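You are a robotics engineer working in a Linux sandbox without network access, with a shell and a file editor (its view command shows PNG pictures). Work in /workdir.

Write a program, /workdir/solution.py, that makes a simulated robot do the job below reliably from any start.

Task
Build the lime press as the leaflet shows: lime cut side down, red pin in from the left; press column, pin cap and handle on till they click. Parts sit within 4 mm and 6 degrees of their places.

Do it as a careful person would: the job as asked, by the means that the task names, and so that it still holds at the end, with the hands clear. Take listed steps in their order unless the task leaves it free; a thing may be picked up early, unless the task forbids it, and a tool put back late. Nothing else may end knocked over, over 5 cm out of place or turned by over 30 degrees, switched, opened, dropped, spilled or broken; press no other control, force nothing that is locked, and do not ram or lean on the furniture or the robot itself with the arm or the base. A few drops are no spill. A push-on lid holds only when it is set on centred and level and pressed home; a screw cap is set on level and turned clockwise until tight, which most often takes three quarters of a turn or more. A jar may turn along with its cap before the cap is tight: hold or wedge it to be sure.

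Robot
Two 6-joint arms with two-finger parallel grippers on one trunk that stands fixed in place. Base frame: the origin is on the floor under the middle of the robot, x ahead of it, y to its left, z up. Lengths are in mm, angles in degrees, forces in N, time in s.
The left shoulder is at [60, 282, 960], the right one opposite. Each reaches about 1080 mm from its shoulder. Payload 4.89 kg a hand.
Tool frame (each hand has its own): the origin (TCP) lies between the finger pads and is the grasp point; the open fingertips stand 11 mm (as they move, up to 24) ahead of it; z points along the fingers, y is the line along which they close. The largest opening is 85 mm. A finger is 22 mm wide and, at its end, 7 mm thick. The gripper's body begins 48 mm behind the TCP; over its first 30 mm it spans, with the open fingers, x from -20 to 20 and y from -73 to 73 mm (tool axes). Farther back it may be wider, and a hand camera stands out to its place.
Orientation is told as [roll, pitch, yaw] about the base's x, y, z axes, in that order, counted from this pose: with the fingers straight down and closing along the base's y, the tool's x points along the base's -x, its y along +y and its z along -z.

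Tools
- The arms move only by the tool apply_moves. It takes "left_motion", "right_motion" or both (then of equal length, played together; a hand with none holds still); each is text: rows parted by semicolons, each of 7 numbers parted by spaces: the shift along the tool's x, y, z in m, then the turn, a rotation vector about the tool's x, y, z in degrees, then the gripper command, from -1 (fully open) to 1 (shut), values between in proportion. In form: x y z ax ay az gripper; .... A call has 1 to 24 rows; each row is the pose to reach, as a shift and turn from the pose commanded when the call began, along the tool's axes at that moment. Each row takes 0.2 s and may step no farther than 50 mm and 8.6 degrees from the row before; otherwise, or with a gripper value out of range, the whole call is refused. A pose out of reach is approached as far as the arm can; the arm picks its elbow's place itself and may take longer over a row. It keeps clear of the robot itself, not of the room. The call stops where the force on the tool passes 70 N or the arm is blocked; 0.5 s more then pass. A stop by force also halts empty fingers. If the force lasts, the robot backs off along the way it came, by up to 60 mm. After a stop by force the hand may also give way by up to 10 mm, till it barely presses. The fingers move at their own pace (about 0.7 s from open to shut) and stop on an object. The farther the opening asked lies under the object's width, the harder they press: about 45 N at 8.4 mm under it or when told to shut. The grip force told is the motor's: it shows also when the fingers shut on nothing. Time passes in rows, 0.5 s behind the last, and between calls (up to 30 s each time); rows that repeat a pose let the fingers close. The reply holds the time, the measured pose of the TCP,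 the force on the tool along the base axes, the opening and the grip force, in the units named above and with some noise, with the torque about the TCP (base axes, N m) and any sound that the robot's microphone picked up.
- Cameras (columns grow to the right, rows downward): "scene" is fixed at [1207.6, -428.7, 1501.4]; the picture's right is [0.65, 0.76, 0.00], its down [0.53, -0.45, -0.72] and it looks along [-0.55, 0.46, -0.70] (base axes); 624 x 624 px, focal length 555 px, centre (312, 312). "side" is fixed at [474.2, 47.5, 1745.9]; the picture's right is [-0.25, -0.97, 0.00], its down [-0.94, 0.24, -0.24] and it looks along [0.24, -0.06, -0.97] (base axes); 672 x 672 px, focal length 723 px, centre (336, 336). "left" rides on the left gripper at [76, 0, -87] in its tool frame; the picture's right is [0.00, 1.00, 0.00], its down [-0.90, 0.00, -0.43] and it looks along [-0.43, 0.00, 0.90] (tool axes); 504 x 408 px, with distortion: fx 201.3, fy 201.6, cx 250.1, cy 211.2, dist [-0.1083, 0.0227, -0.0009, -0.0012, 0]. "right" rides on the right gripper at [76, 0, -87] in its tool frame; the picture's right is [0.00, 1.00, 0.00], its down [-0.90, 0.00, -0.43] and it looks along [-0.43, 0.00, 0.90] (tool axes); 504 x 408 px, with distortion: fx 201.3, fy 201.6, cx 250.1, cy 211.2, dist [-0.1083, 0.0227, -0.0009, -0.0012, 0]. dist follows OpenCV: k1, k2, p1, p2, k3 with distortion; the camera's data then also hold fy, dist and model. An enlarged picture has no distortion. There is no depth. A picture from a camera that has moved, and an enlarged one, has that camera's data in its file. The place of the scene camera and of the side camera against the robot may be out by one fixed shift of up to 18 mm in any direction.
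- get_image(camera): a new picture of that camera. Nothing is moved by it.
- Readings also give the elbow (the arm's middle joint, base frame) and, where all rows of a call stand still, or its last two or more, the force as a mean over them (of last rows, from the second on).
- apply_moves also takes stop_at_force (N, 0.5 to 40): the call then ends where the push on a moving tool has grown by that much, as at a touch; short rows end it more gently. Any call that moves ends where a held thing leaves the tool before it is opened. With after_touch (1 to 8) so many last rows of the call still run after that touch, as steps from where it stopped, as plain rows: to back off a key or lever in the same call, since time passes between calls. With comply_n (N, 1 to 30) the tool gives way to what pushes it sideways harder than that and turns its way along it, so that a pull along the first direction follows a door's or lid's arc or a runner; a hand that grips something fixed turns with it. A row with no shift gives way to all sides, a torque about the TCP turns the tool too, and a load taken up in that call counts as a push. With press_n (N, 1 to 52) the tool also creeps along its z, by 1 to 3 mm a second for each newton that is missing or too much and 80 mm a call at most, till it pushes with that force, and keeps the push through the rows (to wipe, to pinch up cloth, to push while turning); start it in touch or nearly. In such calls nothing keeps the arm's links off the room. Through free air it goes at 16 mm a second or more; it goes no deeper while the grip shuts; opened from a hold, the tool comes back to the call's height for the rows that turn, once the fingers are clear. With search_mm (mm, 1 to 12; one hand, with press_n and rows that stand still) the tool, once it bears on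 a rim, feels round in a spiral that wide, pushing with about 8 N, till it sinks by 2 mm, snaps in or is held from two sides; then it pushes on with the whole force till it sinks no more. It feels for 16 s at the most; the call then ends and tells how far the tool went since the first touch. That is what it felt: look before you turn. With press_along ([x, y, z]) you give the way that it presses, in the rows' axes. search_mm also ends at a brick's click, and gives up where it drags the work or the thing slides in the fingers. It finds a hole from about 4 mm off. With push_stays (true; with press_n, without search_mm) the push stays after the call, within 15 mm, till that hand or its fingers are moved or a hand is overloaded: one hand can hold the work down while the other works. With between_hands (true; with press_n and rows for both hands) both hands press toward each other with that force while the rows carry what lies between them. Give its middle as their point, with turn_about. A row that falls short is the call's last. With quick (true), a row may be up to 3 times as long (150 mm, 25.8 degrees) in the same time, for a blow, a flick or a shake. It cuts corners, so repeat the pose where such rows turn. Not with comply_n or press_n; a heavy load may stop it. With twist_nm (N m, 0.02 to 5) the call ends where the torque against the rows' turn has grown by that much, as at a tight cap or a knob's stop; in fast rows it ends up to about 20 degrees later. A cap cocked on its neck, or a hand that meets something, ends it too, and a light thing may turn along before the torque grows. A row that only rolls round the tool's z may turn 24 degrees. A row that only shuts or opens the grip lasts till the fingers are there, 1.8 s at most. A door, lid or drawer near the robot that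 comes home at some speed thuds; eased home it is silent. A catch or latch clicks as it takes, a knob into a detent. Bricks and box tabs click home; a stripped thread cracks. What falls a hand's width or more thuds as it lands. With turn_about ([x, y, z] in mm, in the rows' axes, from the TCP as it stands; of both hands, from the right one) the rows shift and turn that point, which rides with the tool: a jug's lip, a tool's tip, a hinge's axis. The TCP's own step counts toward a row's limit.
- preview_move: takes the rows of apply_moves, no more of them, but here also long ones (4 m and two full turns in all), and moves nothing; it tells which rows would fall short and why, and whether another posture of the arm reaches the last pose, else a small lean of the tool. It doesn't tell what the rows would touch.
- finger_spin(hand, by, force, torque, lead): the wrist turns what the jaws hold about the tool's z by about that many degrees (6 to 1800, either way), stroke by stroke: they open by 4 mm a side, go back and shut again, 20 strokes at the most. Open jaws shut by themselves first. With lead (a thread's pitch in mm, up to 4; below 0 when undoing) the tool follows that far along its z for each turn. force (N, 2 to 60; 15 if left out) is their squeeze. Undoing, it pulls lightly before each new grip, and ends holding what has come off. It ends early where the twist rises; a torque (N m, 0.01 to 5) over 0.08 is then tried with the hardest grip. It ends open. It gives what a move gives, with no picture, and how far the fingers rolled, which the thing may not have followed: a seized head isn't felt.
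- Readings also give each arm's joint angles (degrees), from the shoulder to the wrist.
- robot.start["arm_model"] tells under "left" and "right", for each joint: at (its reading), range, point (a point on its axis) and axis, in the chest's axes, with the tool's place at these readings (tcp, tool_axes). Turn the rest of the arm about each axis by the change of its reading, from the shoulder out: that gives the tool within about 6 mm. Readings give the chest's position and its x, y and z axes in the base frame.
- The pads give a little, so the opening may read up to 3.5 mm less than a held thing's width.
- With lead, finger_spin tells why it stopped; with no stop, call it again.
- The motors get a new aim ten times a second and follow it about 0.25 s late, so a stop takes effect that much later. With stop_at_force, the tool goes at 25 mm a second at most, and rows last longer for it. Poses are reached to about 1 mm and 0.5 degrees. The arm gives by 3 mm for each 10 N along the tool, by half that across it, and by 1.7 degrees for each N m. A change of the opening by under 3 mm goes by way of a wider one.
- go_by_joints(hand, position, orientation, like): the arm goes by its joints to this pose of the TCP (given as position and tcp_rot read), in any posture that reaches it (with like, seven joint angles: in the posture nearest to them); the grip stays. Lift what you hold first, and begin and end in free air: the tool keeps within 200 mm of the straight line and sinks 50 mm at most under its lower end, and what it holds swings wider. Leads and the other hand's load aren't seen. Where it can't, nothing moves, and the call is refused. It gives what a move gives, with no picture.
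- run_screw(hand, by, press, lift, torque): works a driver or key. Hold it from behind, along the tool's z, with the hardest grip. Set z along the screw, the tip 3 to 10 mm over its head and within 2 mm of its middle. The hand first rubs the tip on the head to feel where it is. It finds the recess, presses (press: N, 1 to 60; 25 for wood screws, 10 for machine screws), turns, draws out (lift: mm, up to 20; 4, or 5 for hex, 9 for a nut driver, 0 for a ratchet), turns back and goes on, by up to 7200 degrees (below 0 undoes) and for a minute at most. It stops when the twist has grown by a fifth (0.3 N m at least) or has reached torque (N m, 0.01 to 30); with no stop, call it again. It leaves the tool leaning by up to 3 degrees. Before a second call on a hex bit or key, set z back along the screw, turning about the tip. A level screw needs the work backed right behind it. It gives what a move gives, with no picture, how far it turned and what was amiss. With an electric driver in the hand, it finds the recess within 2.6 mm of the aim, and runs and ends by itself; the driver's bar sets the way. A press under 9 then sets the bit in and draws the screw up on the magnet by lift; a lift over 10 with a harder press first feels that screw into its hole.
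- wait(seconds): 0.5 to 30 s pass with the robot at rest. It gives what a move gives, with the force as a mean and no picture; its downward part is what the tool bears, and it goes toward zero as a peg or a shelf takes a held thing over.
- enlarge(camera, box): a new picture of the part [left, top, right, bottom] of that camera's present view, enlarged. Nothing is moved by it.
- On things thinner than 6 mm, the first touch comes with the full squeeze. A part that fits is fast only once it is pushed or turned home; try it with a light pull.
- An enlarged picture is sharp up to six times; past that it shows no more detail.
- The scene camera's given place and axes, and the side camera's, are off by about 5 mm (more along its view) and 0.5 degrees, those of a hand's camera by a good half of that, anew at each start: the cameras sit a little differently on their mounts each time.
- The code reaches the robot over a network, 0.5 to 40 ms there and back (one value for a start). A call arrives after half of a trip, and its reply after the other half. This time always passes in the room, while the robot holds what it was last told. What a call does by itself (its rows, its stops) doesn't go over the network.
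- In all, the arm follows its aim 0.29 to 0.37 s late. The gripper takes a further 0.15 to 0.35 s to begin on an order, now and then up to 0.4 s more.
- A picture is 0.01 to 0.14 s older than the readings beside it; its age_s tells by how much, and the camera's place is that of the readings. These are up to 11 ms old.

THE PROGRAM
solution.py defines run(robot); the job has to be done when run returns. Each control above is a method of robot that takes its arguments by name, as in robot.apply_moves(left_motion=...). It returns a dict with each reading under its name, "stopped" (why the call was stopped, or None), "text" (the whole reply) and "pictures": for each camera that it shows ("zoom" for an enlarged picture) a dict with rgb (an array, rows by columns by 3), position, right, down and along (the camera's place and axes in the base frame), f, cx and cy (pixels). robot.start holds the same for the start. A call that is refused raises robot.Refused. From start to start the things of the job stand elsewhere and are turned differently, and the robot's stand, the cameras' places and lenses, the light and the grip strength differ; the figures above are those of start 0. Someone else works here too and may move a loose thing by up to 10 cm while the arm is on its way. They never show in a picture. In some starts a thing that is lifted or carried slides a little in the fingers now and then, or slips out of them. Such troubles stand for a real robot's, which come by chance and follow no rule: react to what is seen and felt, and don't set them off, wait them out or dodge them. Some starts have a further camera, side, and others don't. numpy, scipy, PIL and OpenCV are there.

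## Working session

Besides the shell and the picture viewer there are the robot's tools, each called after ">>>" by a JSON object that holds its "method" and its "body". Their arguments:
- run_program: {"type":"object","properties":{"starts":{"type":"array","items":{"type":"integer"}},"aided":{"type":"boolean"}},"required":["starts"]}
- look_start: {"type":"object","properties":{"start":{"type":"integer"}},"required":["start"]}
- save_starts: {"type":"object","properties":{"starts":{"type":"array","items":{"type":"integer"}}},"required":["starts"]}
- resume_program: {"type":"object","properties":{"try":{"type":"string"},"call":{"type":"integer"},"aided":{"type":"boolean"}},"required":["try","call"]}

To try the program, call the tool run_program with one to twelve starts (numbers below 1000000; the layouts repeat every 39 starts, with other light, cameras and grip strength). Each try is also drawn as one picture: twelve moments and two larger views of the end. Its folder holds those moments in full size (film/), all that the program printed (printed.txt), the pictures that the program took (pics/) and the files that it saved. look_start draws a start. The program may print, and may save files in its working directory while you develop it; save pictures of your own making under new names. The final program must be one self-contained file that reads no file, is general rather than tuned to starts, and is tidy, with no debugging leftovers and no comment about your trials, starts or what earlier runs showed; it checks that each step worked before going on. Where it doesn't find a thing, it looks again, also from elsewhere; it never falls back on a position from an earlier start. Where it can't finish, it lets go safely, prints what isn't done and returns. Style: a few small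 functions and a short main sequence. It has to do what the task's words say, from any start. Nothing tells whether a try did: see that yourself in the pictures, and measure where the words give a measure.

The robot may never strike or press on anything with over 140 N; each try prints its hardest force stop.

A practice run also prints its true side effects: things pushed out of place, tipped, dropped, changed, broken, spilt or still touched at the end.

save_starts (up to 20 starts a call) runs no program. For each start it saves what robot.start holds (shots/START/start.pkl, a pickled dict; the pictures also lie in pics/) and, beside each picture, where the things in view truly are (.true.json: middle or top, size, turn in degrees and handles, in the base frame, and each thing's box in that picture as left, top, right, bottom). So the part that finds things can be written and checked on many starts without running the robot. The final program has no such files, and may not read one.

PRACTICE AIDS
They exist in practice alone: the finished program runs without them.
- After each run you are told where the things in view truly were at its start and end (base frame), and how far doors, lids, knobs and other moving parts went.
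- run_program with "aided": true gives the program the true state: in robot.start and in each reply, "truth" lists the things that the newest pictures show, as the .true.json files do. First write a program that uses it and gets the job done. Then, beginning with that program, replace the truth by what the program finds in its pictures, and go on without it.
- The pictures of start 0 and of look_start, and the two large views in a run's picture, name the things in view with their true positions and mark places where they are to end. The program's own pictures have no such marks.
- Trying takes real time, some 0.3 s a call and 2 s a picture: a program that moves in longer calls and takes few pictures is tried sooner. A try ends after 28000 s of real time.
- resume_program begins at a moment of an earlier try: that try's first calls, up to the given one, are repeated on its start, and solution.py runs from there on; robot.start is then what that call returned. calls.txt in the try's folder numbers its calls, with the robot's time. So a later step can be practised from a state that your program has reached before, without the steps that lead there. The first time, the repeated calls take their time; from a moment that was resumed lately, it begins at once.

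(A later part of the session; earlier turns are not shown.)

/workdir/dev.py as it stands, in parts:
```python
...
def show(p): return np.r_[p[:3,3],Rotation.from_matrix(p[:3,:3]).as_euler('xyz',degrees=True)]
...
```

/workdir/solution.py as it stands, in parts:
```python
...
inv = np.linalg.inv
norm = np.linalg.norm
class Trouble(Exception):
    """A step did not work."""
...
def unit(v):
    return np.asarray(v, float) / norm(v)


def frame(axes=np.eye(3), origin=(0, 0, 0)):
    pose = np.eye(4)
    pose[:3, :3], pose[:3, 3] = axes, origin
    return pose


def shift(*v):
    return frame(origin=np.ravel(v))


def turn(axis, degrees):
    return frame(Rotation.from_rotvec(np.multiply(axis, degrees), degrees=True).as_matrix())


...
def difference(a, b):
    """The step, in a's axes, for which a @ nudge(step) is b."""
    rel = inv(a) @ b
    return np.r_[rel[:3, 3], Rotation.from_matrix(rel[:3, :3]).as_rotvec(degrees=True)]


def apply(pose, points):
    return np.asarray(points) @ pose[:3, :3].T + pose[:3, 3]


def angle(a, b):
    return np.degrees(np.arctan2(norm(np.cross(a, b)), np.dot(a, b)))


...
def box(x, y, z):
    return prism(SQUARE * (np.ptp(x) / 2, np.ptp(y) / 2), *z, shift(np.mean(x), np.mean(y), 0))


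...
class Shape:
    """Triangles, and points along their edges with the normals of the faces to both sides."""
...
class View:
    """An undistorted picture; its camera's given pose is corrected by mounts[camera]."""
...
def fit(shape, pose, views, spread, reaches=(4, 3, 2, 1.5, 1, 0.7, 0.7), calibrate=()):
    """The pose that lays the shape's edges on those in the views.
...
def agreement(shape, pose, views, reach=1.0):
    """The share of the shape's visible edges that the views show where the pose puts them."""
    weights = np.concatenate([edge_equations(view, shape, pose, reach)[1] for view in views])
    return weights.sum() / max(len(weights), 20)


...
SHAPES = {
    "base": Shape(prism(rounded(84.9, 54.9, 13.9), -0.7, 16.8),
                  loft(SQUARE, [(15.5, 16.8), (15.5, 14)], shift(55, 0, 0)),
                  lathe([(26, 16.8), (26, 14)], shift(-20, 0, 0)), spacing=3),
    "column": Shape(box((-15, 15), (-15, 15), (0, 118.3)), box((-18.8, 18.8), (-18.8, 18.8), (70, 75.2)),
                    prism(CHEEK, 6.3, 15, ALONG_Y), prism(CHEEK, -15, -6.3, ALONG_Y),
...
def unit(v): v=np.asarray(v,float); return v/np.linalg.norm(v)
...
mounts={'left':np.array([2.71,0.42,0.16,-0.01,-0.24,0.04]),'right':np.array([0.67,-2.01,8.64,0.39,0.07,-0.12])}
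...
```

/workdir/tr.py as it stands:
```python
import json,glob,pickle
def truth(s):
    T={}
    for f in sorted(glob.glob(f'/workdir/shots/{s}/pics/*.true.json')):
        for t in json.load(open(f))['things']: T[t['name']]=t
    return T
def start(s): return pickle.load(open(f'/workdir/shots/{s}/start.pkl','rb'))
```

>>> {"method": "resume_program", "body": {"try": "009_start0", "call": 25}}

```text
start 0: the program ran to its end; ended at 39 s after 3 calls; force stops 0; side effects: none; picture: runs/010_start0/film.png
truly, at the start (base frame, mm): press base middle [803.0, 11.0, 749.0], turned -101.0 degrees; juice beaker middle [814.0, -309.0, 766.0], turned -137.0 degrees; ring bracket middle [732.0, 260.0, 762.0], turned 98.0 degrees; press funnel middle [952.0, 211.0, 756.0], turned -95.0 degrees; press strainer middle [706.0, -361.0, 748.0], turned -83.0 degrees; key lime half middle [635.0, -40.0, 751.0], turned -61.0 degrees; press lever middle [801.0, -125.0, 759.0], turned -90.0 degrees; pivot pin middle [702.0, 161.0, 756.0], turned 90.0 degrees; press column middle [638.0, 41.0, 812.0], turned 52.0 degrees; pin cap middle [674.0, -135.0, 756.0], turned 92.0 degrees; lever handle middle [702.0, -185.0, 757.0], turned -90.0 degrees; left press parts tray middle [762.0, 210.0, 754.0], turned -90.0 degrees; right press parts tray middle [762.0, -180.0, 748.0], turned -90.0 degrees
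truly, at the end (base frame, mm): press base middle [803.0, 12.0, 749.0], turned -101.0 degrees; juice beaker middle [814.0, -309.0, 766.0], turned -137.0 degrees; ring bracket middle [732.0, 260.0, 762.0], turned 98.0 degrees; press funnel middle [952.0, 211.0, 756.0], turned -95.0 degrees; press strainer middle [706.0, -361.0, 748.0], turned -83.0 degrees; key lime half middle [635.0, -40.0, 751.0], turned -61.0 degrees; press lever middle [801.0, -125.0, 759.0], turned -90.0 degrees; pivot pin middle [702.0, 161.0, 756.0], turned 90.0 degrees; press column middle [857.0, 1.0, 818.0], turned 79.0 degrees; pin cap middle [674.0, -135.0, 756.0], turned 92.0 degrees; lever handle middle [702.0, -185.0, 757.0], turned -90.0 degrees; lime press leaflet middle [1108.0, 45.0, 873.0], turned -93.0 degrees; right press parts tray middle [762.0, -180.0, 748.0], turned -90.0 degrees; left press parts tray middle [762.0, 210.0, 754.0], turned -90.0 degrees
 l t 36.8 [858.0, 0.2, 902.9] [0.5, 0.7, -11.4] F [0.09, 0.2, -0.11] T [0.02, 0.01, 0.0] gap 50.1 0.0  []
clock: 38.3
left_position: [857.2, 0.7, 914.2]
left_tcp_rot: [0.5, 0.4, -11.4]
left_ft_force: [-0.3, -0.1, -0.9]
left_wrist_torque: [0.02, 0.0, -0.02]
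left_finger_gap: 85.0
left_grip_force: 0.1
left_joint angles: [19.3, 75.5, 0.0, 1.1, 76.2, 90.4, 7.8]
left_elbow: [445.2, 276.4, 1065.7]
left hand out of reach, approached as far as the arm can: row 1 (row 1: joint 3 at its end (1 is at the shoulder); short by 35.0 mm and 0.0 degrees)
right_position: [481.8, -286.2, 1042.5]
right_tcp_rot: [0.0, 0.0, 0.0]
right_ft_force: [-0.9, -0.6, -0.5]
right_wrist_torque: [-0.04, -0.01, -0.03]
right_finger_gap: 85.6
right_grip_force: 0.1
right_joint angles: [0.0, -7.8, 0.0, 112.1, 104.2, 90.0, 0.0]
right_elbow: [0.6, -409.9, 1381.7]
left joints allow a turn about the tool's z of: [180.0, -160.0]
chest position: [0.1, 0.1, 960.0]
chest axes: [[1.0, 0.0, 0.0], [0.0, 1.0, 0.0], [0.0, 0.0, 1.0]]
clock: 39.1
left_position: [855.5, 0.8, 925.9]
left_tcp_rot: [0.2, 0.1, -11.4]
left_ft_force: [-0.1, 0.6, -0.2]
left_wrist_torque: [-0.04, 0.0, -0.01]
left_finger_gap: 85.0
left_grip_force: 0.0
left_joint angles: [19.3, 73.8, 0.0, 3.0, 76.7, 90.2, 7.8]
left_elbow: [444.6, 278.4, 1077.4]
left hand out of reach, approached as far as the arm can: row 1 (row 1: joint 3 at its end (1 is at the shoulder); short by 25.0 mm and 0.0 degrees)
right_position: [481.7, -286.2, 1042.5]
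right_tcp_rot: [0.0, 0.0, 0.0]
right_ft_force: [-0.5, 0.3, 0.0]
right_wrist_torque: [-0.02, -0.02, -0.01]
right_finger_gap: 85.6
right_grip_force: 0.1
right_joint angles: [0.0, -7.8, 0.0, 112.1, 104.2, 90.0, 0.0]
right_elbow: [0.6, -409.9, 1381.7]
left joints allow a turn about the tool's z of: [180.0, -160.0]
chest position: [0.0, 0.1, 960.0]
chest axes: [[1.0, 0.0, 0.0001], [0.0, 1.0, 0.0], [-0.0001, 0.0, 1.0]]
```

```bash
cd /workdir && nproc && cat > t1.py <<'E'
from tr import *
import numpy as np
for s in range(39):
    T=truth(s); S=start(s)
    f=lambda n:(lambda t:'%4d %4d%s'%(t['centre'][0],t['centre'][1],'^' if t['foot_top_z'][0]>743 else ' '))(T[n]) if n in T else '    ?     '
    print('%2d'%s,'tr',f('left press parts tray'),'B',f('press base'),'%4d'%((T['press base']['yaw']+90+180)%360-180),'col',f('press column'),'bea',f('juice beaker'),'bra',f('ring bracket'),'fun',f('press funnel'),'str',f('press strainer'),'lim',f('key lime half'), np.round(S['chest position']).astype(int) if abs(S['chest position'][2]-960)>1 else '')
print(start(0)['arm_model'])
E
python3 t1.py
```

```text
2
 0 tr  762  210  B  803   11   -11 col  638   41  bea  814 -309  bra  732  260^ fun  952  211  str  706 -361  lim  635  -40  
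 1 tr  712  110  B  762  -88   166 col  879   91  bea  563 -418  bra  832  270  fun  780  152^ str  618  -90  lim  634 -338^ 
 2 tr  712  160  B  764  -50    -2 col  771  302  bea  769 -276^ bra  664  200^ fun  780  202^ str  601 -396  lim  725 -404  
 3 tr     ?      B  874  -32   165 col  738   14  bea 1051 -295  bra  814  200^ fun 1027   51  str  795 -399  lim 1034 -190  
 4 tr  862  160  B  893  -33    -3 col 1054  217  bea  944 -275^ bra  814  200^ fun  903   86  str  839 -294^ lim  718 -374  
 5 tr  812  210  B  858   15    15 col  716  -24  bea  890 -204^ bra  764  250^ fun  876  365  str  890 -308  lim  667 -309  
 6 tr  762  210  B  748   -5    -2 col  919  160  bea  844 -225^ bra  714  250^ fun  839  132  str  916   13  lim  777 -362  
 7 tr  662  160  B  673  -31   -12 col  807  221  bea  812 -358  bra  773  308  fun  610  332  str  593 -292^ lim  621 -413  
 8 tr  762  160  B  849  -37    -8 col  668  -58  bea  619 -380  bra  714  200^ fun  918  184  str  920 -154  lim  715 -289^ 
 9 tr  811  211  B  810    7     5 col  964  -43  bea  973 -183  bra  831  219^ fun  923  189^ str  880 -344  lim  799 -380  
10 tr  862  210  B  794   15    -9 col  847  166^ bea  836 -241^ bra  814  250^ fun  883  343  str 1016 -298  lim  822 -364  
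11 tr  812  160  B  743  -34  -159 col  972  144  bea  862 -276^ bra  764  200^ fun  806  316  str  900 -404  lim  798 -412  
12 tr  862  160  B  889  -24     4 col  903  330  bea 1041 -324  bra  814  200^ fun 1024   96  str  941 -277^ lim  845 -353  
13 tr  812  210  B  832    7    10 col  802  350  bea  834 -218^ bra  764  250^ fun  970  281  str  851 -354  lim  694   13  
14 tr  712  210  B  725   14    -6 col  879   45  bea  705 -356  bra  661  349  fun  738  167  str  744 -202^ lim  793 -356  
15 tr  712  210  B  747   29    -7 col  874  195  bea  584 -330  bra  664  250^ fun  600   28  str  833 -308  lim  736 -336  
16 tr  762  210  B  783   25    -5 col  630   88  bea  799 -337  bra  714  250^ fun  874  364  str  720 -248^ lim  629 -314  
17 tr  762  110  B  802  -78     0 col  948  188  bea  652 -423  bra  764   90^ fun  921   52  str  769 -407  lim  640 -121  
18 tr  762  160  B  779  -50     3 col  762  276  bea  738 -366  bra  714  200^ fun  887  284  str  776 -254^ lim  944 -203  
19 tr  862  210  B  851   14   163 col  787  347  bea  922 -243^ bra  814  250^ fun 1023  283  str  834 -376  lim 1014 -294  
20 tr  712  110  B  769  -71     4 col  778  286  bea  818 -411  bra  664  150^ fun  780  152^ str  633  -75  lim  678 -478  
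21 tr  712  210  B  753   25    -2 col  594   81  bea  877 -171  bra  664  250^ fun  673  378  str  829 -307  lim  607  -16  
22 tr  662  160  B  682  -37   171 col  551    0  bea  830 -279  bra  614  200^ fun  580  295  str  837 -176  lim  661 -409  
23 tr  712  210  B  772   -4     0 col  701  167^ bea  738 -200^ bra  664  250^ fun  834  340  str  718 -363  lim  819 -329  
24 tr  712  160  B  733  -36     4 col  717  283  bea  765 -382  bra  664  200^ fun  865  151  str  722 -275^ lim  570 -355  
25 tr  712  210  B  736   25     4 col  819  179^ bea  573  -42  bra  664  250^ fun  779  351  str  901 -207  lim  562   34  
26 tr  762  210  B  779   15    -5 col  917  323  bea  780 -191^ bra  714  250^ fun  800  354  str  604  -32  lim  733 -356  
27 tr  862  160  B  963  -28    13 col  884   92^ bea  896 -379  bra  814  200^ fun  801   13  str  741  -94  lim  932 -267^ 
28 tr  712  210  B  696   19     3 col  819  144^ bea  807 -234^ bra  664  250^ fun  871   43  str  733 -328  lim  594 -318  
29 tr  762  210  B  768   30     2 col  921   44  bea  829 -333  bra  714  250^ fun  869  288^ str  947 -294  lim  655 -347  
30 tr  612  110  B  559  -82  -168 col  615   83^ bea  605 -464  bra  608  280  fun  769    9  str  785 -287  lim  643 -318^ 
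31 tr  812  110  B  805  -80   179 col  809  257  bea  998 -365  bra  764  150^ fun  974  142  str  866 -454  lim  776 -449  
32 tr  612  210  B  706   10  -177 col  772  131  bea  490 -341  bra  564  250^ fun  760  268  str  802 -286  lim  684 -349  
33 tr     ?      B  851  -85   -11 col  873   60^ bea 1028 -149  bra  814  150^ fun 1022  147  str  740 -446  lim  882 -339^ 
34 tr  762  210  B  810    0    -5 col  928  365  bea  844 -225^ bra  714  250^ fun  649   14  str  766 -246^ lim  711 -328  
35 tr  712  110  B  732  -90     0 col  560   40  bea  603 -119  bra  664  150^ fun  741  235  str  786 -344^ lim  559 -376  
36 tr  812  210  B  803   35     1 col  958   29  bea  906 -330  bra  764  250^ fun  971  308  str  888 -208^ lim  734 -330  
37 tr  712  210  B  737    6    -8 col  563  134  bea  877 -274  bra  664  250^ fun  871  273  str  663 -378  lim  774 -337  
38 tr  612  210  B  657   21    -5 col  708  338  bea  668 -355  bra  564  250^ fun  507  -16  str  582 -332  lim  461 -136  
{'left': {'at': [0.06, 11.33, 0.0, 93.4, 104.73, 89.98, 0.07], 'range': [[-170.0, 170.0], [-95.0, 112.0], [0.0, 0.0], [2.0, 164.0], [-66.0, 273.0], [-170.0, 170.0], [-175.0, 175.0]], 'point': [[60.0, 420.0, 0.0], [59.9, 282.0, 0.0], [59.9, 282.0, 0.0], [143.5, 412.9, 416.7], [522.6, 412.5, 317.1], [522.4, 285.5, 317.1], [622.5, 285.4, 217.1]], 'axis': [[0.0, 0.0, -1.0], [0.0011, 1.0, 0.0], [0.0, 0.0, 0.0], [0.0011, 1.0, 0.0], [-0.0011, -1.0, 0.0], [1.0, -0.0011, 0.0001], [-0.0001, 0.0003, 1.0]], 'slides': [False, False, False, False, False, False, False], 'tcp': [622.5, 285.3, 75.0], 'tool_axes': [[-1.0, -0.0002, -0.0001], [-0.0002, 1.0, -0.0003], [0.0001, -0.0003, -1.0]]}, 'right': {'at': [-0.02, -7.85, 0.0, 112.09, 104.24, 89.99, -0.02], 'range': [[-170.0, 170.0], [-95.0, 112.0],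 [0.0, 0.0], [2.0, 164.0], [-66.0, 273.0], [-170.0, 170.0], [-175.0, 175.0]], 'point': [[60.0, -420.0, 0.0], [60.1, -282.0, 0.0], [60.1, -282.0, 0.0], [2.0, -413.0, 421.0], [381.9, -413.1, 324.6], [382.0, -286.1, 324.6], [482.0, -286.2, 224.6]], 'axis': [[0.0, 0.0, 1.0], [0.0004, 1.0, 0.0], [0.0, 0.0, 0.0], [0.0004, 1.0, 0.0], [-0.0004, -1.0, 0.0], [-1.0, 0.0004, -0.0001], [0.0001, 0.0001, -1.0]], 'slides': [False, False, False, False, False, False, False], 'tcp': [482.0, -286.1, 82.6], 'tool_axes': [[-1.0, 0.0, -0.0001], [0.0, 1.0, 0.0001], [0.0001, 0.0001, -1.0]]}}
```

View /workdir/start0/pics/000_scene.png

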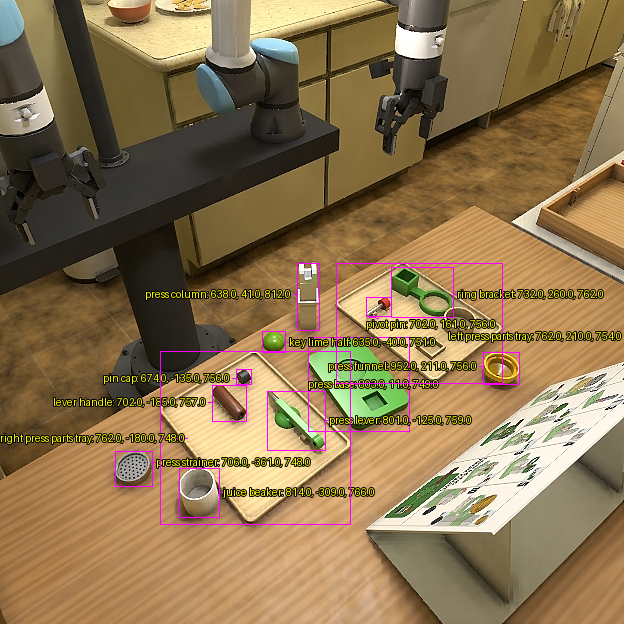

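```bash
cd /workdir && cat mont.py && cat > t2.py <<'E'
import pickle
from PIL import Image
from mont import mont
ims=[]
for s in (0,30,21):
    L=pickle.load(open(f'runs/008_start{s}/log.pkl','rb'))
    S=[x for x in L if x[0]=='survey']
    for k,h,p in S:
        Image.fromarray(p['rgb']).save(f'v/sv_{s}_{h}_{len(ims)}.png'); ims.append(f'v/sv_{s}_{h}_{len(ims)}.png')
print(' '.join(ims))
E
F=$(python3 t2.py); python3 mont.py v/m.png 3 1 $(echo $F | cut -d' ' -f1-6,8,11,14); python3 mont.py v/m2.png 6 0.4 $(for s in 1 3 5 8 10 12 14 17 19 22 24 27 29 30 31 33 35 38; do echo shots/$s/pics/000_scene.png; done)
```

```text
import sys
from PIL import Image
def mont(files,out,cols=3,scale=1.0):
    ims=[Image.open(f).convert('RGB') if isinstance(f,str) else f for f in files]
    ims=[i.resize((int(i.width*scale),int(i.height*scale)),Image.LANCZOS) for i in ims]
    w=max(i.width for i in ims);h=max(i.height for i in ims)
    rows=(len(ims)+cols-1)//cols
    M=Image.new('RGB',(w*min(cols,len(ims)),h*rows))
    for k,i in enumerate(ims): M.paste(i,((k%cols)*w,(k//cols)*h))
    M.save(out)
if __name__=='__main__':
    mont(sys.argv[4:],sys.argv[1],int(sys.argv[2]),float(sys.argv[3]))
```

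View /workdir/v/m.png

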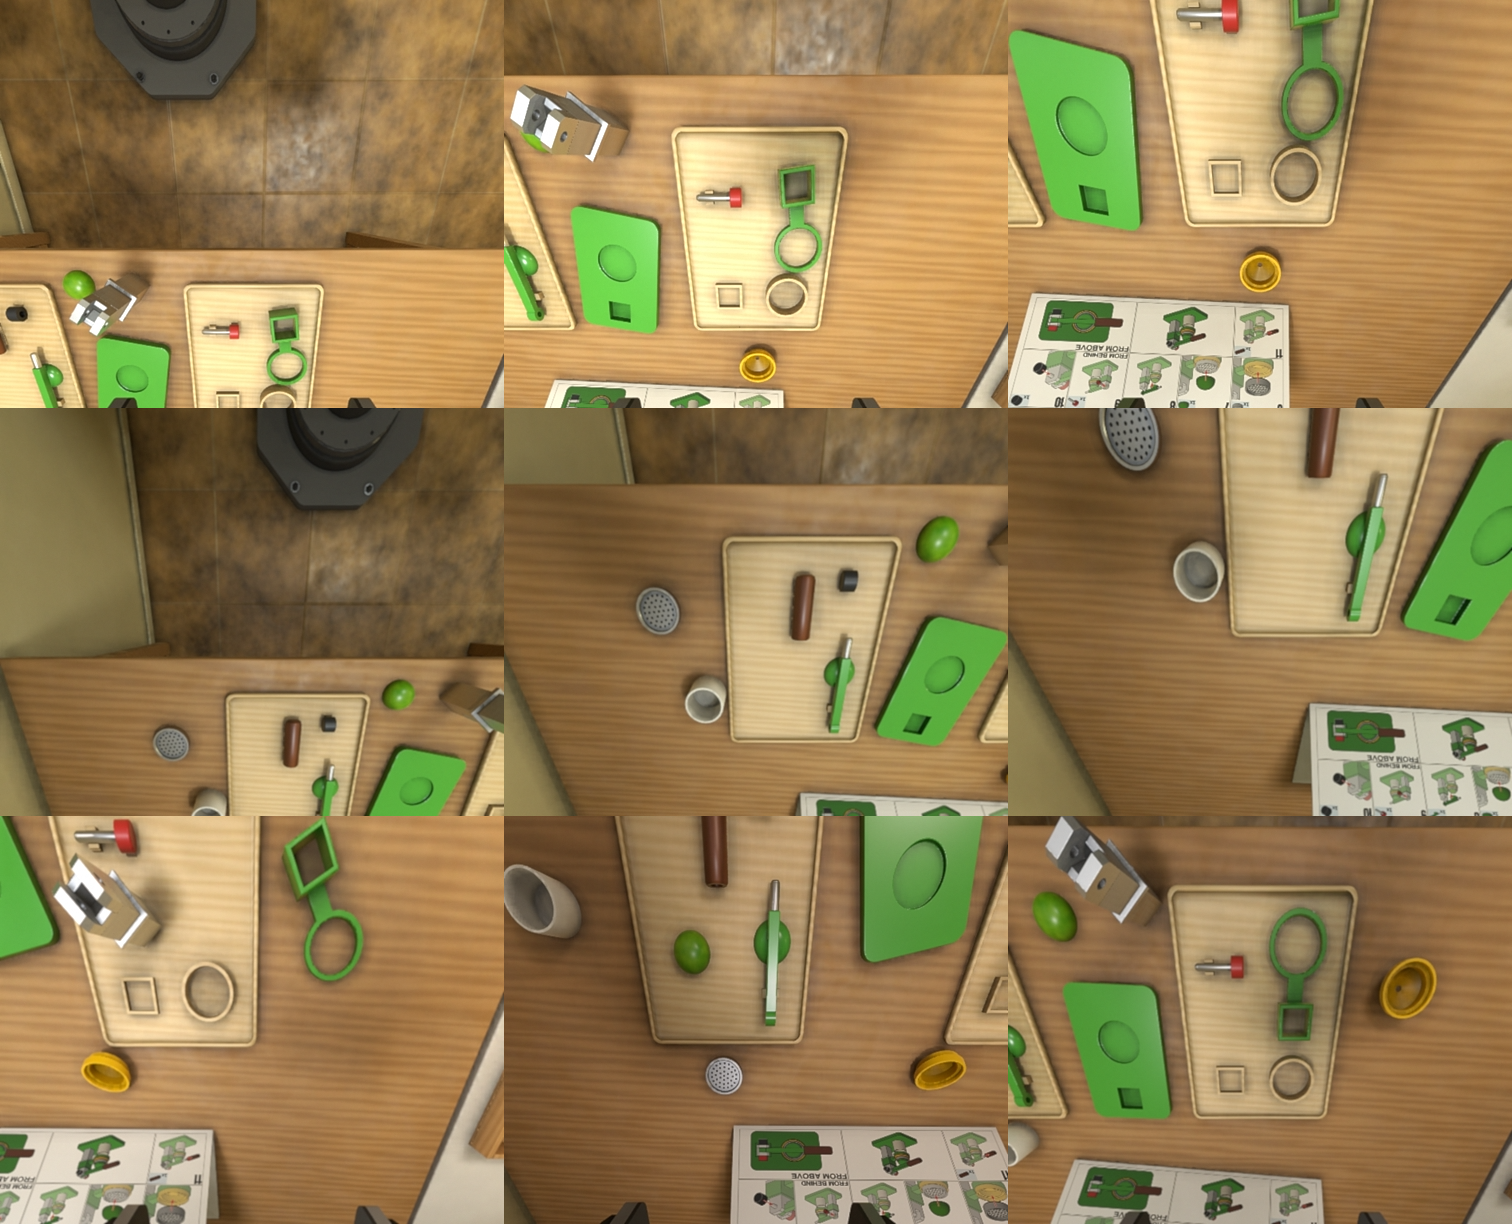

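View /workdir/v/m2.png

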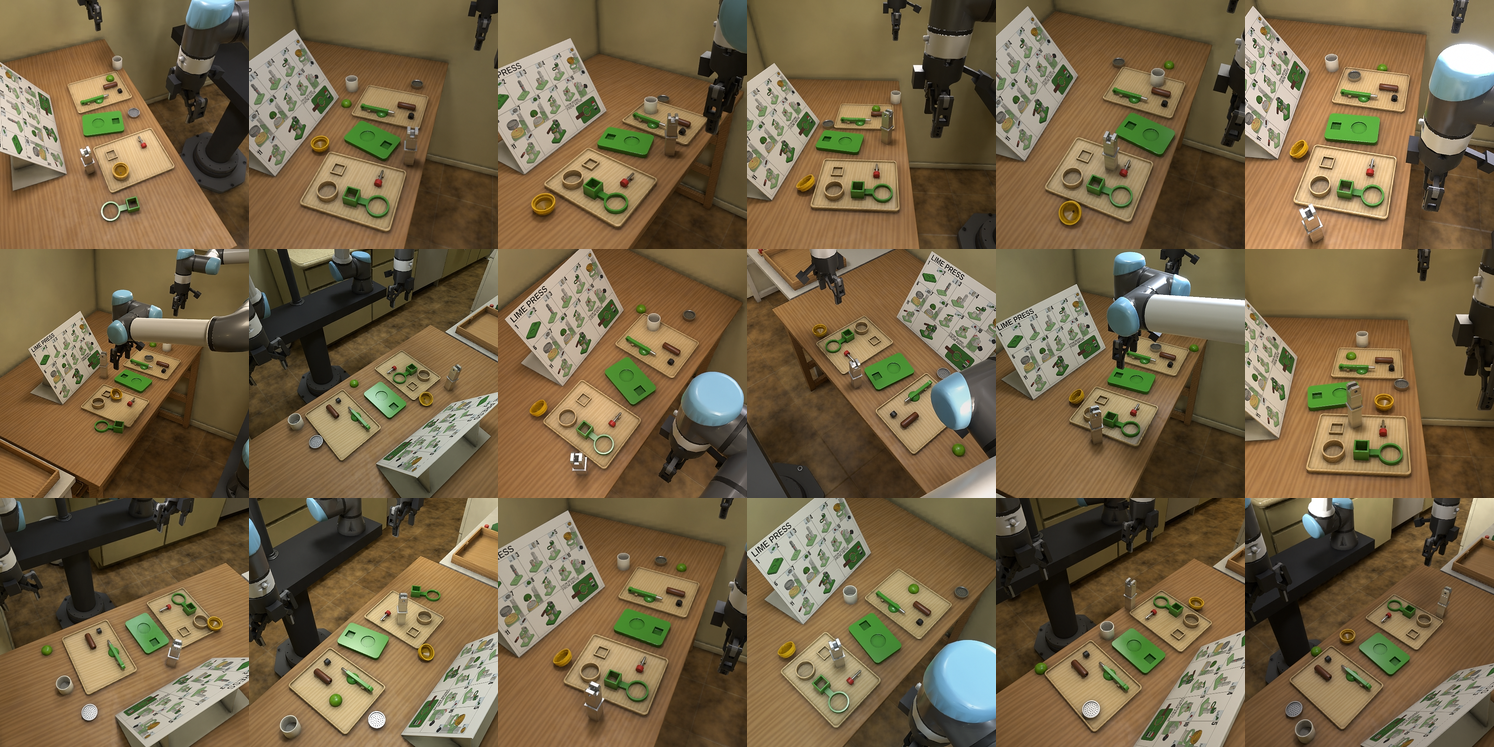

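```bash
cd /workdir && cat > src/e_arm.py <<'E'


# ---------------------------------------------------------------- arms and hands

SIDES = {"left": 1, "right": -1}
DOWN = turn(Y, 180)
CAMERA = frame(np.c_[Y, (-0.9026, 0, -0.4304), (-0.4304, 0, 0.9026)], (76, 0, -87))
LONGEST_STRETCH = 806


def shoulder(side):
    return np.array([60, 420 * SIDES[side], 960])


def wrist_axes(side, position, z):
    """The wrist's middle, the way that the arm's first joints point, and the axis that the wrist bends round."""
    middle = position - 242 * z
    x, y, _ = middle - shoulder(side)
    swing = np.arctan2(y, x) + SIDES[side] * np.arcsin(134.3 / max(np.hypot(x, y), 135))
    across = np.array([-np.sin(swing), np.cos(swing), 0])
    return middle, across, unit(np.cross(z, across))


def posture(side, pose):
    """How far the arm is stretched (mm), and how far its wrist is bent and rolled (degrees)."""
    x, z = pose[:3, 0], pose[:3, 2]
    middle, across, axis = wrist_axes(side, pose[:3, 3], z)
    stretch = norm(np.cross(middle - 100 * axis - shoulder(side), across))
    return stretch, 90 - angle(z, across), np.degrees(np.arctan2(np.cross(axis, x) @ z, -axis @ x))


def reachable(side, pose, spare=0):
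    stretch, bend, roll = posture(side, pose)
    return 280 < stretch < LONGEST_STRETCH - spare and abs(bend) < 72 and abs(roll) < 170 - spare / 2


def between(side, a, b, step=48):
    """Poses from a to b, a row's length apart; the wrist rolls the way that its stops allow."""
    rolls = posture(side, a)[2], posture(side, b)[2]

    def at(share):
        position, z = a[:3, 3] + share * (b - a)[:3, 3], unit(a[:3, 2] + share * (b - a)[:3, 2])
        x = -apply(turn(z, -np.interp(share, (0, 1), rolls)), wrist_axes(side, position, z)[2])
        return frame(np.c_[x, np.cross(z, x), z], position)

    change = difference(a, b)
    count = int(max(norm(change[:3]) / step, norm(change[3:]) / 8.4)) + 1
    while True:
        poses = [at(share) for share in np.linspace(0, 1, count + 1)]
        widest = max(norm(difference(p, q)[3:]) for p, q in zip(poses, poses[1:]))
        if widest < 8.45:
            return poses[1:]
        count = int(count * widest / 8.4) + 1


def fingertip(gap):
    """How far the fingertips stand ahead of the TCP."""
    return np.sqrt(57.15 ** 2 - (gap / 2 - 4.9) ** 2) - 32.5


def hand_boxes(gap):
    """The gripper as boxes (low and high corner) in the tool frame; the first two are the fingertips."""
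    g, tip = gap / 2, fingertip(gap)
    finger = [((-11, g, tip - 20), (11, g + 7.5, tip)), ((-11, g, tip - 38), (11, g + 16, tip - 20)),
              ((-19, g + 6, -55), (19, g + 30, tip - 38))]
    pairs = [np.sort(np.multiply(b, (1, s, 1)), 0) for b in finger for s in (1, -1)]
    return np.array(pairs + [((-20, -max(g + 30, 63), -85), (20, max(g + 30, 63), -48)),
                             ((-42, -45, -290), (42, 45, -78)), ((-64, -30, -120), (-30, 30, -78)),
                             ((30, -25, -125), (100, 25, -72))])


class Hand:
    def __init__(self, robot, side, readings):
        self.robot, self.side, self.readings = robot, side, readings
        self.asked_gap = 85

    def read(self, name):
        return np.array(self.readings[f"{self.side}_{name}"])

    @property
    def pose(self):
        axes = Rotation.from_euler("xyz", self.read("tcp_rot"), degrees=True).as_matrix()
        return frame(axes, self.read("position")) @ DOWN

    @property
    def gap(self):
        return float(self.read("finger_gap"))

    def rows(self, start, poses):
        steps = [difference(start, pose) / (1000, 1000, 1000, 1, 1, 1) for pose in poses]
        grip = np.clip(1 - self.asked_gap / 42.5, -1, 1)
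        return ";".join(" ".join(f"{v:.5f}" for v in (*step, grip)) for step in steps)

    def play(self, poses, **options):
        """Send the poses as rows; tells why the robot stopped, if it did."""
        start = self.pose
        for i in range(0, len(poses), 24):
            reply = self.robot.apply_moves(**{self.side + "_motion": self.rows(start, poses[i:i + 24])}, **options)
            self.readings.update(reply)
            if reply["stopped"]:
                return reply["stopped"]
            start = poses[i:i + 24][-1]

    def move(self, *goals, step=48, gap=None):
        """Go through the poses in free air."""
        self.asked_gap = self.asked_gap if gap is None else gap
        poses = [p for a, b in zip((self.pose, *goals), goals) for p in between(self.side, a, b, step)]
        stopped = self.play(poses + poses[-1:])
        if stopped or norm(difference(self.pose, goals[-1])[:3]) > 8:
            raise Trouble(f"the {self.side} hand did not arrive ({stopped or 'out of reach'})")

    def settle(self, goal):
        """Go to the pose as exactly as the arm can."""
        for _ in range(4):
            self.move(goal, step=15)
            if (abs(difference(self.pose, goal)) < 0.3).all():
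                break

    def feel(self, goal, force, step=3):
        """Go slowly toward the pose; tells whether something was touched on the way."""
        return bool(self.play(between(self.side, self.pose, goal, step), stop_at_force=force))

    def set_gap(self, gap):
        self.asked_gap = gap
        self.play([self.pose] * 2)

    def picture(self, points):
        """An enlarged picture of what lies round the points."""
        local = apply(inv(self.pose @ CAMERA), points)
        flat = local[:, :2] / np.maximum(local[:, 2:], 0.55 * norm(local, axis=1, keepdims=True))
        r2 = (flat ** 2).sum(1, keepdims=True)
        pixels = flat * (1 - 0.108 * r2 + 0.023 * r2 ** 2) * 201 + (250, 211)
        half = np.array([252, 204]) * np.clip(((np.ptp(pixels, axis=0) + 16) / (504, 408)).max(), 1 / 6, 1)
        middle = np.clip((pixels.min(0) + pixels.max(0)) / 2, half, (504, 408) - half)
        frame_box = np.round([middle - half, middle + half]).astype(int).ravel().tolist()
        return self.robot.enlarge(camera=self.side, box=frame_box)["pictures"]["zoom"]
E
cat > x_exp.py <<'E'

import pickle, base64
np.set_printoptions(precision=2,suppress=True,linewidth=170)
class Lab:
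    def __init__(s,robot,state=None):
        s.r=robot; s.rd=dict(robot.start); s.L=Hand(robot,'left',s.rd); s.R=Hand(robot,'right',s.rd)
        s.mounts={'left':np.zeros(6),'right':np.zeros(6)}; s.P={}; s.held={}; s.log=[]
        for h in (s.L,s.R): h.asked_gap=0 if h.read('grip_force')>5 else h.gap
        if state: s.mounts,s.P,s.held=state
    def save(s,tag): pickle.dump((s.mounts,s.P,s.held),open(tag+'.pkl','wb')); print('SAVED',tag,s.rd['clock']); pickle.dump(s.log,open('log.pkl','wb'))
    def say(s,h,tag=''):
        r=s.rd; k=h.side
        print(tag,k[0],'t',r['clock'],r[k+'_position'],r[k+'_tcp_rot'],'F',r[k+'_ft_force'],'T',r[k+'_wrist_torque'],'gap',r[k+'_finger_gap'],r[k+'_grip_force'],(r['stopped'] or '')[:90],[l[:260] for l in r['text'].split('\n') if not l.startswith(('left_','right_','left joints','right joints','chest','clock','stopped in'))])
    def view(s,h,names,poses=None):
        poses=poses or {}
        P={**s.P,**{n:hh.pose@g for hh in (s.L,s.R) if hh.side in s.held for n,g in [s.held[hh.side]]},**poses}
        pts=np.vstack([apply(P[n],SHAPES[n].points) for n in names])
        pic=h.picture(pts); s.log.append((h.side,names,dict(P),pic,h.pose,h.gap))
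        return pic,P
    def screens(s,h,P,but):
        b=hand_boxes(h.gap)[:7]
        return np.concatenate([apply(h.pose,Shape(*[box(*c.T) for c in b],spacing=50).triangles)]+[apply(p,SHAPES[n].triangles) for n,p in P.items() if n!=but])
    def see(s,h,name,spread=(5,5,1,0,0,5),reaches=(5,4,3,2,1.5,1,.7,.7)):
        pic,P=s.view(h,[name]); v=View(h.side,pic,s.mounts,s.screens(h,P,name))
        p=fit(SHAPES[name],P[name],[v],np.array(spread,float),reaches)
        print('  see',name,difference(P[name],p),'%.2f'%agreement(SHAPES[name],p,[v]))
        return p
    def fly(s,h,goal,z=930,gap=None):
        up=lambda p:shift(0,0,max(0,z-p[2,3]))@p
        h.move(up(h.pose),up(goal),goal,gap=gap)
    def park(s,h): s.fly(h,G((520,380*SIDES[h.side],1040)))
    def aim(s,h,target,R,dist,off=12):
        C=R@CAMERA; ray=(C@turn(X,off))[:3,2]
        return shift(np.asarray(target)-dist*ray-C[:3,3])@R
    def calibrate(s,h):
        views=[]; B=s.P['base']; sg=SIDES[h.side]
        for yaw,tilt,d in ((-90*sg,0,270),(0,0,270),(0,30,260),(90*sg,0,270),(130*sg,0,300)):
            s.fly(h,s.aim(h,apply(B,(0,0,17)),G((0,0,0),yaw,tilt),d),z=950)
            pic,P=s.view(h,['base']); views.append(View(h.side,pic,s.mounts,s.screens(h,P,'base')))
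        s.P['base']=fit(SHAPES['base'],B,views,np.array([5,5,1,0,0,3.]),(12,12,8,6,4,3,2,1,1,1),[h.side])
        print('calib',h.side,s.mounts[h.side],difference(B,s.P['base']),[round(agreement(SHAPES['base'],s.P['base'],[v]),2) for v in views])
    def pick(s,h,name,g,width,close=0,lift=50,z=930,open_by=16):
        s.fly(h,s.P[name]@g@shift(0,0,-80),gap=85,z=z)
        s.P[name]=s.see(h,name)
        h.move(s.P[name]@g@shift(0,0,-30),gap=min(85,width+open_by))
        h.move(s.P[name]@g@shift(0,0,-3),step=10); h.settle(s.P[name]@g); s.say(h,'at')
        held=inv(h.pose)@s.P.pop(name); held[1,3]=inv(g)[1,3]; print('  held vs plan',difference(inv(g),held))
        s.held[h.side]=(name,held)
        h.set_gap(close); s.say(h,'shut')
        h.move(shift(0,0,lift)@h.pose,step=20); s.say(h,'lift')
        s.see(h,name,(1.5,1.5,1.5,2,2,2),(2,1.5,1,.7,.7))
    def off(s,h,Q,tag=''):
        print('  off',tag,difference(Q,h.pose@s.held[h.side][1]))
    def release(s,h,gap,back=70):
        n,g=s.held.pop(h.side); s.P[n]=h.pose@g
        h.set_gap(gap); h.move(h.pose@shift(0,0,-back),step=20)
    def true(s,*names):
        T={t['name']:t for t in s.r.wait(seconds=.5).get('truth',[])}
        for n in names:
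            for k,t in T.items():
                if k==NAMES[n]: print('  TRUE',k,t['centre'],t['yaw'],t['tilt'],t['foot_top_z'])
NAMES={'base':'press base','column':'press column','beaker':'juice beaker','bracket':'ring bracket','funnel':'press funnel','strainer':'press strainer','lime':'key lime half','lever':'press lever','pin':'pivot pin','cap':'pin cap','handle':'lever handle'}
def G(p,yaw=0,tilt=0): return shift(p)@turn(Z,yaw)@turn(Y,-tilt)@DOWN
def from_truth(T):
    P={}
    for n,k in NAMES.items():
        if k not in T: continue
        t=T[k]; c=np.array(t['centre'],float); foot=t['foot_top_z'][0]; R=turn(Z,t['yaw']+90)
        if n in('pin','cap','handle','lever'):
            if n in('pin','cap'): R=turn(Z,t['yaw']-90)
            P[n]=shift(c)@R@shift({'pin':(0,14,0),'cap':(0,8,0),'handle':(35,0,0),'lever':(57,0,4.5)}[n])
        else: P[n]=shift(c[0],c[1],745 if foot>743 else 740)@R@shift(43.5*(n=='bracket'),0,0)
    return P
E
cat > mk.py <<'E'
import sys,glob,base64
src=''.join(open(f).read() for f in sorted(glob.glob('src/[a-e]_*.py')))+open('x_exp.py').read()
if len(sys.argv)>2: src+='STATE=pickle.loads(base64.b64decode(%r))\n'%base64.b64encode(open(sys.argv[2],'rb').read())
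open('solution.py','w').write(src+open(sys.argv[1]).read())
E
cat > t3.py <<'E'
from dev import *; from tr import *
exec(open('x_exp.py').read())
import sys
P=from_truth(truth(38)); pickle.dump(({'left':np.zeros(6),'right':np.zeros(6)},P,{}),open('s38.pkl','wb'))
for n,p in P.items(): print(n,show(p))
for side,p in (('left',G((857.2,.7,914.2),-11.4)),('left',G((622,285,1035),30)),('right',G((481,-286,1042),30,20))): print(posture(side,p))
a,b=G((622,285,1035),130),G((700,0,935),-130,30); L=between('left',a,b); print(len(L),difference(L[-1],b),difference(a,L[0]))
E
python3 t3.py
```

```text
base [657.  21. 740.   0.   0.  -5.]
column [708. 338. 740.   0.   0.   7.]
beaker [ 668. -355.  740.    0.    0.  -17.]
bracket [607.5 250.  745.    0.    0.    0. ]
funnel [ 507.  -16.  740.    0.    0. -156.]
strainer [ 582. -332.  740.    0.    0.  -15.]
lime [ 461. -136.  740.    0.    0.  166.]
lever [ 708.  -125.   763.5    0.     0.     0. ]
pin [552. 175. 756.   0.   0.   0.]
cap [ 523.72 -127.    756.      0.      0.      2.  ]
handle [ 587. -185.  757.    0.    0.    0.]
(np.float64(814.6551837636927), np.float64(0.0), np.float64(7.768127972807709))
(np.float64(560.4355201973121), np.float64(0.0), np.float64(30.071354195438296))
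(np.float64(369.57462711671286), np.float64(11.868882625893391), np.float64(35.269708346545244))
33 [ 0.  0.  0.  0.  0. -0.] [ 8.14  3.74  3.03 -0.85  0.21  8.12]
```

```bash
cd /workdir && cat > e3.py <<'E'
def put(s,h,Q,above,force=4,over=4,z=930,gap=60,back=70):
    n,g=s.held[h.side]
    pre=shift(0,0,above)@Q@inv(g)
    s.fly(h,shift(0,0,20)@pre,z=z); h.settle(pre); s.off(h,Q,'pre')
    s.see(h,n,(1.5,1.5,1.5,2,2,2),(2,1.5,1,.7,.7))
    h.feel(shift(0,0,-above-over)@h.pose,force); s.say(h,'touch'); s.off(h,Q)
    s.release(h,gap,back)
def run(robot):
    s=Lab(robot,STATE); L,R=s.L,s.R
    s.calibrate(R); s.park(R); s.calibrate(L); s.save('calib')
    s.pick(L,'column',G((0,0,112)),30)
    put(s,L,s.P['base']@shift(55,0,6),15,8,gap=50); s.P['column']=s.P['base']@shift(55,0,6)
    s.P['column']=s.see(L,'column',(2,2,1,.3,.3,2)); s.park(L); s.true('column','base'); s.save('column')
    s.pick(R,'beaker',G((0,0,48)),49)
    put(s,R,s.P['base']@shift(-20,0,12.5),9,3,gap=62,back=110)
    s.P['beaker']=s.see(R,'beaker',(2,2,2,0,0,0)); print(difference(s.P['base'],s.P['beaker'])); s.park(R); s.true('beaker'); s.save('beaker')
    s.pick(L,'bracket',G((0,0,35),0),39)
    put(s,L,s.P['column']@shift(0,0,75.2),75,4,z=970,gap=52,back=90)
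    s.P['bracket']=s.see(L,'bracket',(2,2,2,1,1,2)); print(difference(s.P['column'],s.P['bracket'])); s.true('bracket','column'); s.save('bracket')
E
python3 mk.py e3.py s38.pkl
```

```text
(no output)
```

>>> {"method": "run_program", "body": {"starts": [38], "aided": true}}

```text
start 38: the program crashed; ended at 24 s after 11 calls; force stops 0; side effects: none; picture: runs/011_start38/film.png
truly, at the start (base frame, mm): press base middle [657.0, 21.0, 749.0], turned -95.0 degrees; juice beaker middle [668.0, -355.0, 766.0], turned -107.0 degrees; ring bracket middle [564.0, 250.0, 762.0], turned -90.0 degrees; press funnel middle [507.0, -16.0, 756.0], turned 114.0 degrees; press strainer middle [582.0, -332.0, 748.0], turned -105.0 degrees; key lime half middle [461.0, -136.0, 751.0], turned 76.0 degrees; press lever middle [651.0, -125.0, 759.0], turned -90.0 degrees; pivot pin middle [552.0, 161.0, 756.0], turned 90.0 degrees; press column middle [708.0, 338.0, 812.0], turned -83.0 degrees; pin cap middle [524.0, -135.0, 756.0], turned 92.0 degrees; lever handle middle [552.0, -185.0, 757.0], turned -90.0 degrees; left press parts tray middle [612.0, 210.0, 754.0], turned -90.0 degrees; right press parts tray middle [612.0, -180.0, 748.0], turned -90.0 degrees
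truly, at the end (base frame, mm): press base middle [657.0, 21.0, 749.0], turned -95.0 degrees; juice beaker middle [668.0, -355.0, 766.0], turned -107.0 degrees; ring bracket middle [564.0, 250.0, 762.0], turned -90.0 degrees; press funnel middle [507.0, -16.0, 756.0], turned 114.0 degrees; press strainer middle [582.0, -332.0, 748.0], turned -105.0 degrees; key lime half middle [461.0, -136.0, 751.0], turned 76.0 degrees; press lever middle [651.0, -125.0, 759.0], turned -90.0 degrees; pivot pin middle [552.0, 161.0, 756.0], turned 90.0 degrees; press column middle [708.0, 338.0, 812.0], turned -83.0 degrees; pin cap middle [524.0, -135.0, 756.0], turned 92.0 degrees; lever handle middle [552.0, -185.0, 757.0], turned -90.0 degrees; left press parts tray middle [612.0, 210.0, 754.0], turned -90.0 degrees; right press parts tray middle [612.0, -180.0, 748.0], turned -90.0 degrees
calib right [-1.01 -2.16 -2.5  -0.37 -0.12  0.12] [-0.32 -0.53 -0.41 -0.   -0.   -0.5 ] [np.float64(0.57), np.float64(0.71), np.float64(0.69), np.float64(0.56), np.float64(0.64)]
Traceback (most recent call last):
  File "solution.py", line 498, in run
    s.calibrate(R); s.park(R); s.calibrate(L); s.save('calib')
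                    ~~~~~~^^^
  File "solution.py", line 445, in park
    def park(s,h): s.fly(h,G((520,380*SIDES[h.side],1040)))
                   ~~~~~^^^^^^^^^^^^^^^^^^^^^^^^^^^^^^^^^^^
  File "solution.py", line 444, in fly
    h.move(up(h.pose),up(goal),goal,gap=gap)
    ~~~~~~^^^^^^^^^^^^^^^^^^^^^^^^^^^^^^^^^^
  File "solution.py", line 388, in move
    raise Trouble(f"the {self.side} hand did not arrive ({stopped or 'out of reach'})")
<run_path>.Trouble: the right hand did not arrive (stopped in row 21 (right hand): the arm was blocked (forearm on something outside); the commanded pose is now the measured one)
```

```bash
cd /workdir && ls runs/011_start38 runs/011_start38/film; python3 mont.py v/m.png 2 1 runs/011_start38/film/$(ls runs/011_start38/film | tail -1) shots/38/pics/000_side.png shots/38/pics/000_right.png shots/38/pics/000_left.png; python3 -c "
from tr import *
for s in range(39):
    S=start(s); print(s,S['left_position'],S['right_position'],S['left_tcp_rot'],S['right_tcp_rot'],S['right_elbow']) if s%4==2 else 0
"
```

```text
runs/011_start38:
calls.txt
film
film.png
pics
printed.txt
solution.py

runs/011_start38/film:
00_0s.png
01_0s.png
02_8s.png
03_8s.png
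04_8s.png
05_14s.png
06_14s.png
07_24s.png
08_24s.png
09_24s.png
10_24s.png
11_24s.png
2 [649.9, 180.6, 1034.3] [516.0, -219.1, 1052.6] [0.0, 0.0, 0.0] [0.0, 0.0, 0.0] [55.0, -414.8, 1385.8]
6 [633.5, 253.6, 1030.4] [652.7, -206.4, 1064.4] [0.0, 0.0, 0.0] [0.0, 0.0, 0.0] [187.9, -396.7, 1366.5]
10 [581.9, 167.8, 1051.8] [649.2, -287.1, 1078.3] [0.0, 0.0, 0.0] [0.0, 0.0, 0.0] [163.2, -415.0, 1375.4]
14 [667.3, 226.5, 1014.6] [618.0, -255.4, 1053.7] [0.0, 0.0, 0.0] [0.0, 0.0, 0.0] [143.2, -406.9, 1375.2]
18 [678.1, 222.3, 1038.6] [651.8, -267.1, 1017.6] [0.0, 0.0, 0.0] [0.0, 0.0, 0.0] [177.6, -407.1, 1367.9]
22 [605.0, 195.3, 1014.6] [614.1, -396.6, 1008.3] [0.0, 0.0, 0.0] [0.0, 0.0, 0.0] [127.5, -426.5, 1381.4]
26 [650.2, 359.6, 1081.5] [681.0, -283.1, 980.1] [0.0, 0.0, 0.0] [0.0, 0.0, 0.0] [213.9, -414.0, 1356.0]
30 [531.9, 176.4, 1084.5] [502.2, -349.9, 1023.0] [0.0, 0.0, 0.0] [0.0, 0.0, 0.0] [15.5, -406.9, 1379.3]
34 [704.6, 376.1, 1023.3] [531.5, -177.3, 1057.9] [0.0, 0.0, 0.0] [0.0, 0.0, 0.0] [86.6, -407.4, 1384.9]
38 [651.9, 289.1, 1027.0] [497.7, -258.1, 1088.0] [0.0, 0.0, 0.0] [0.0, 0.0, 0.0] [18.4, -415.4, 1383.6]
```

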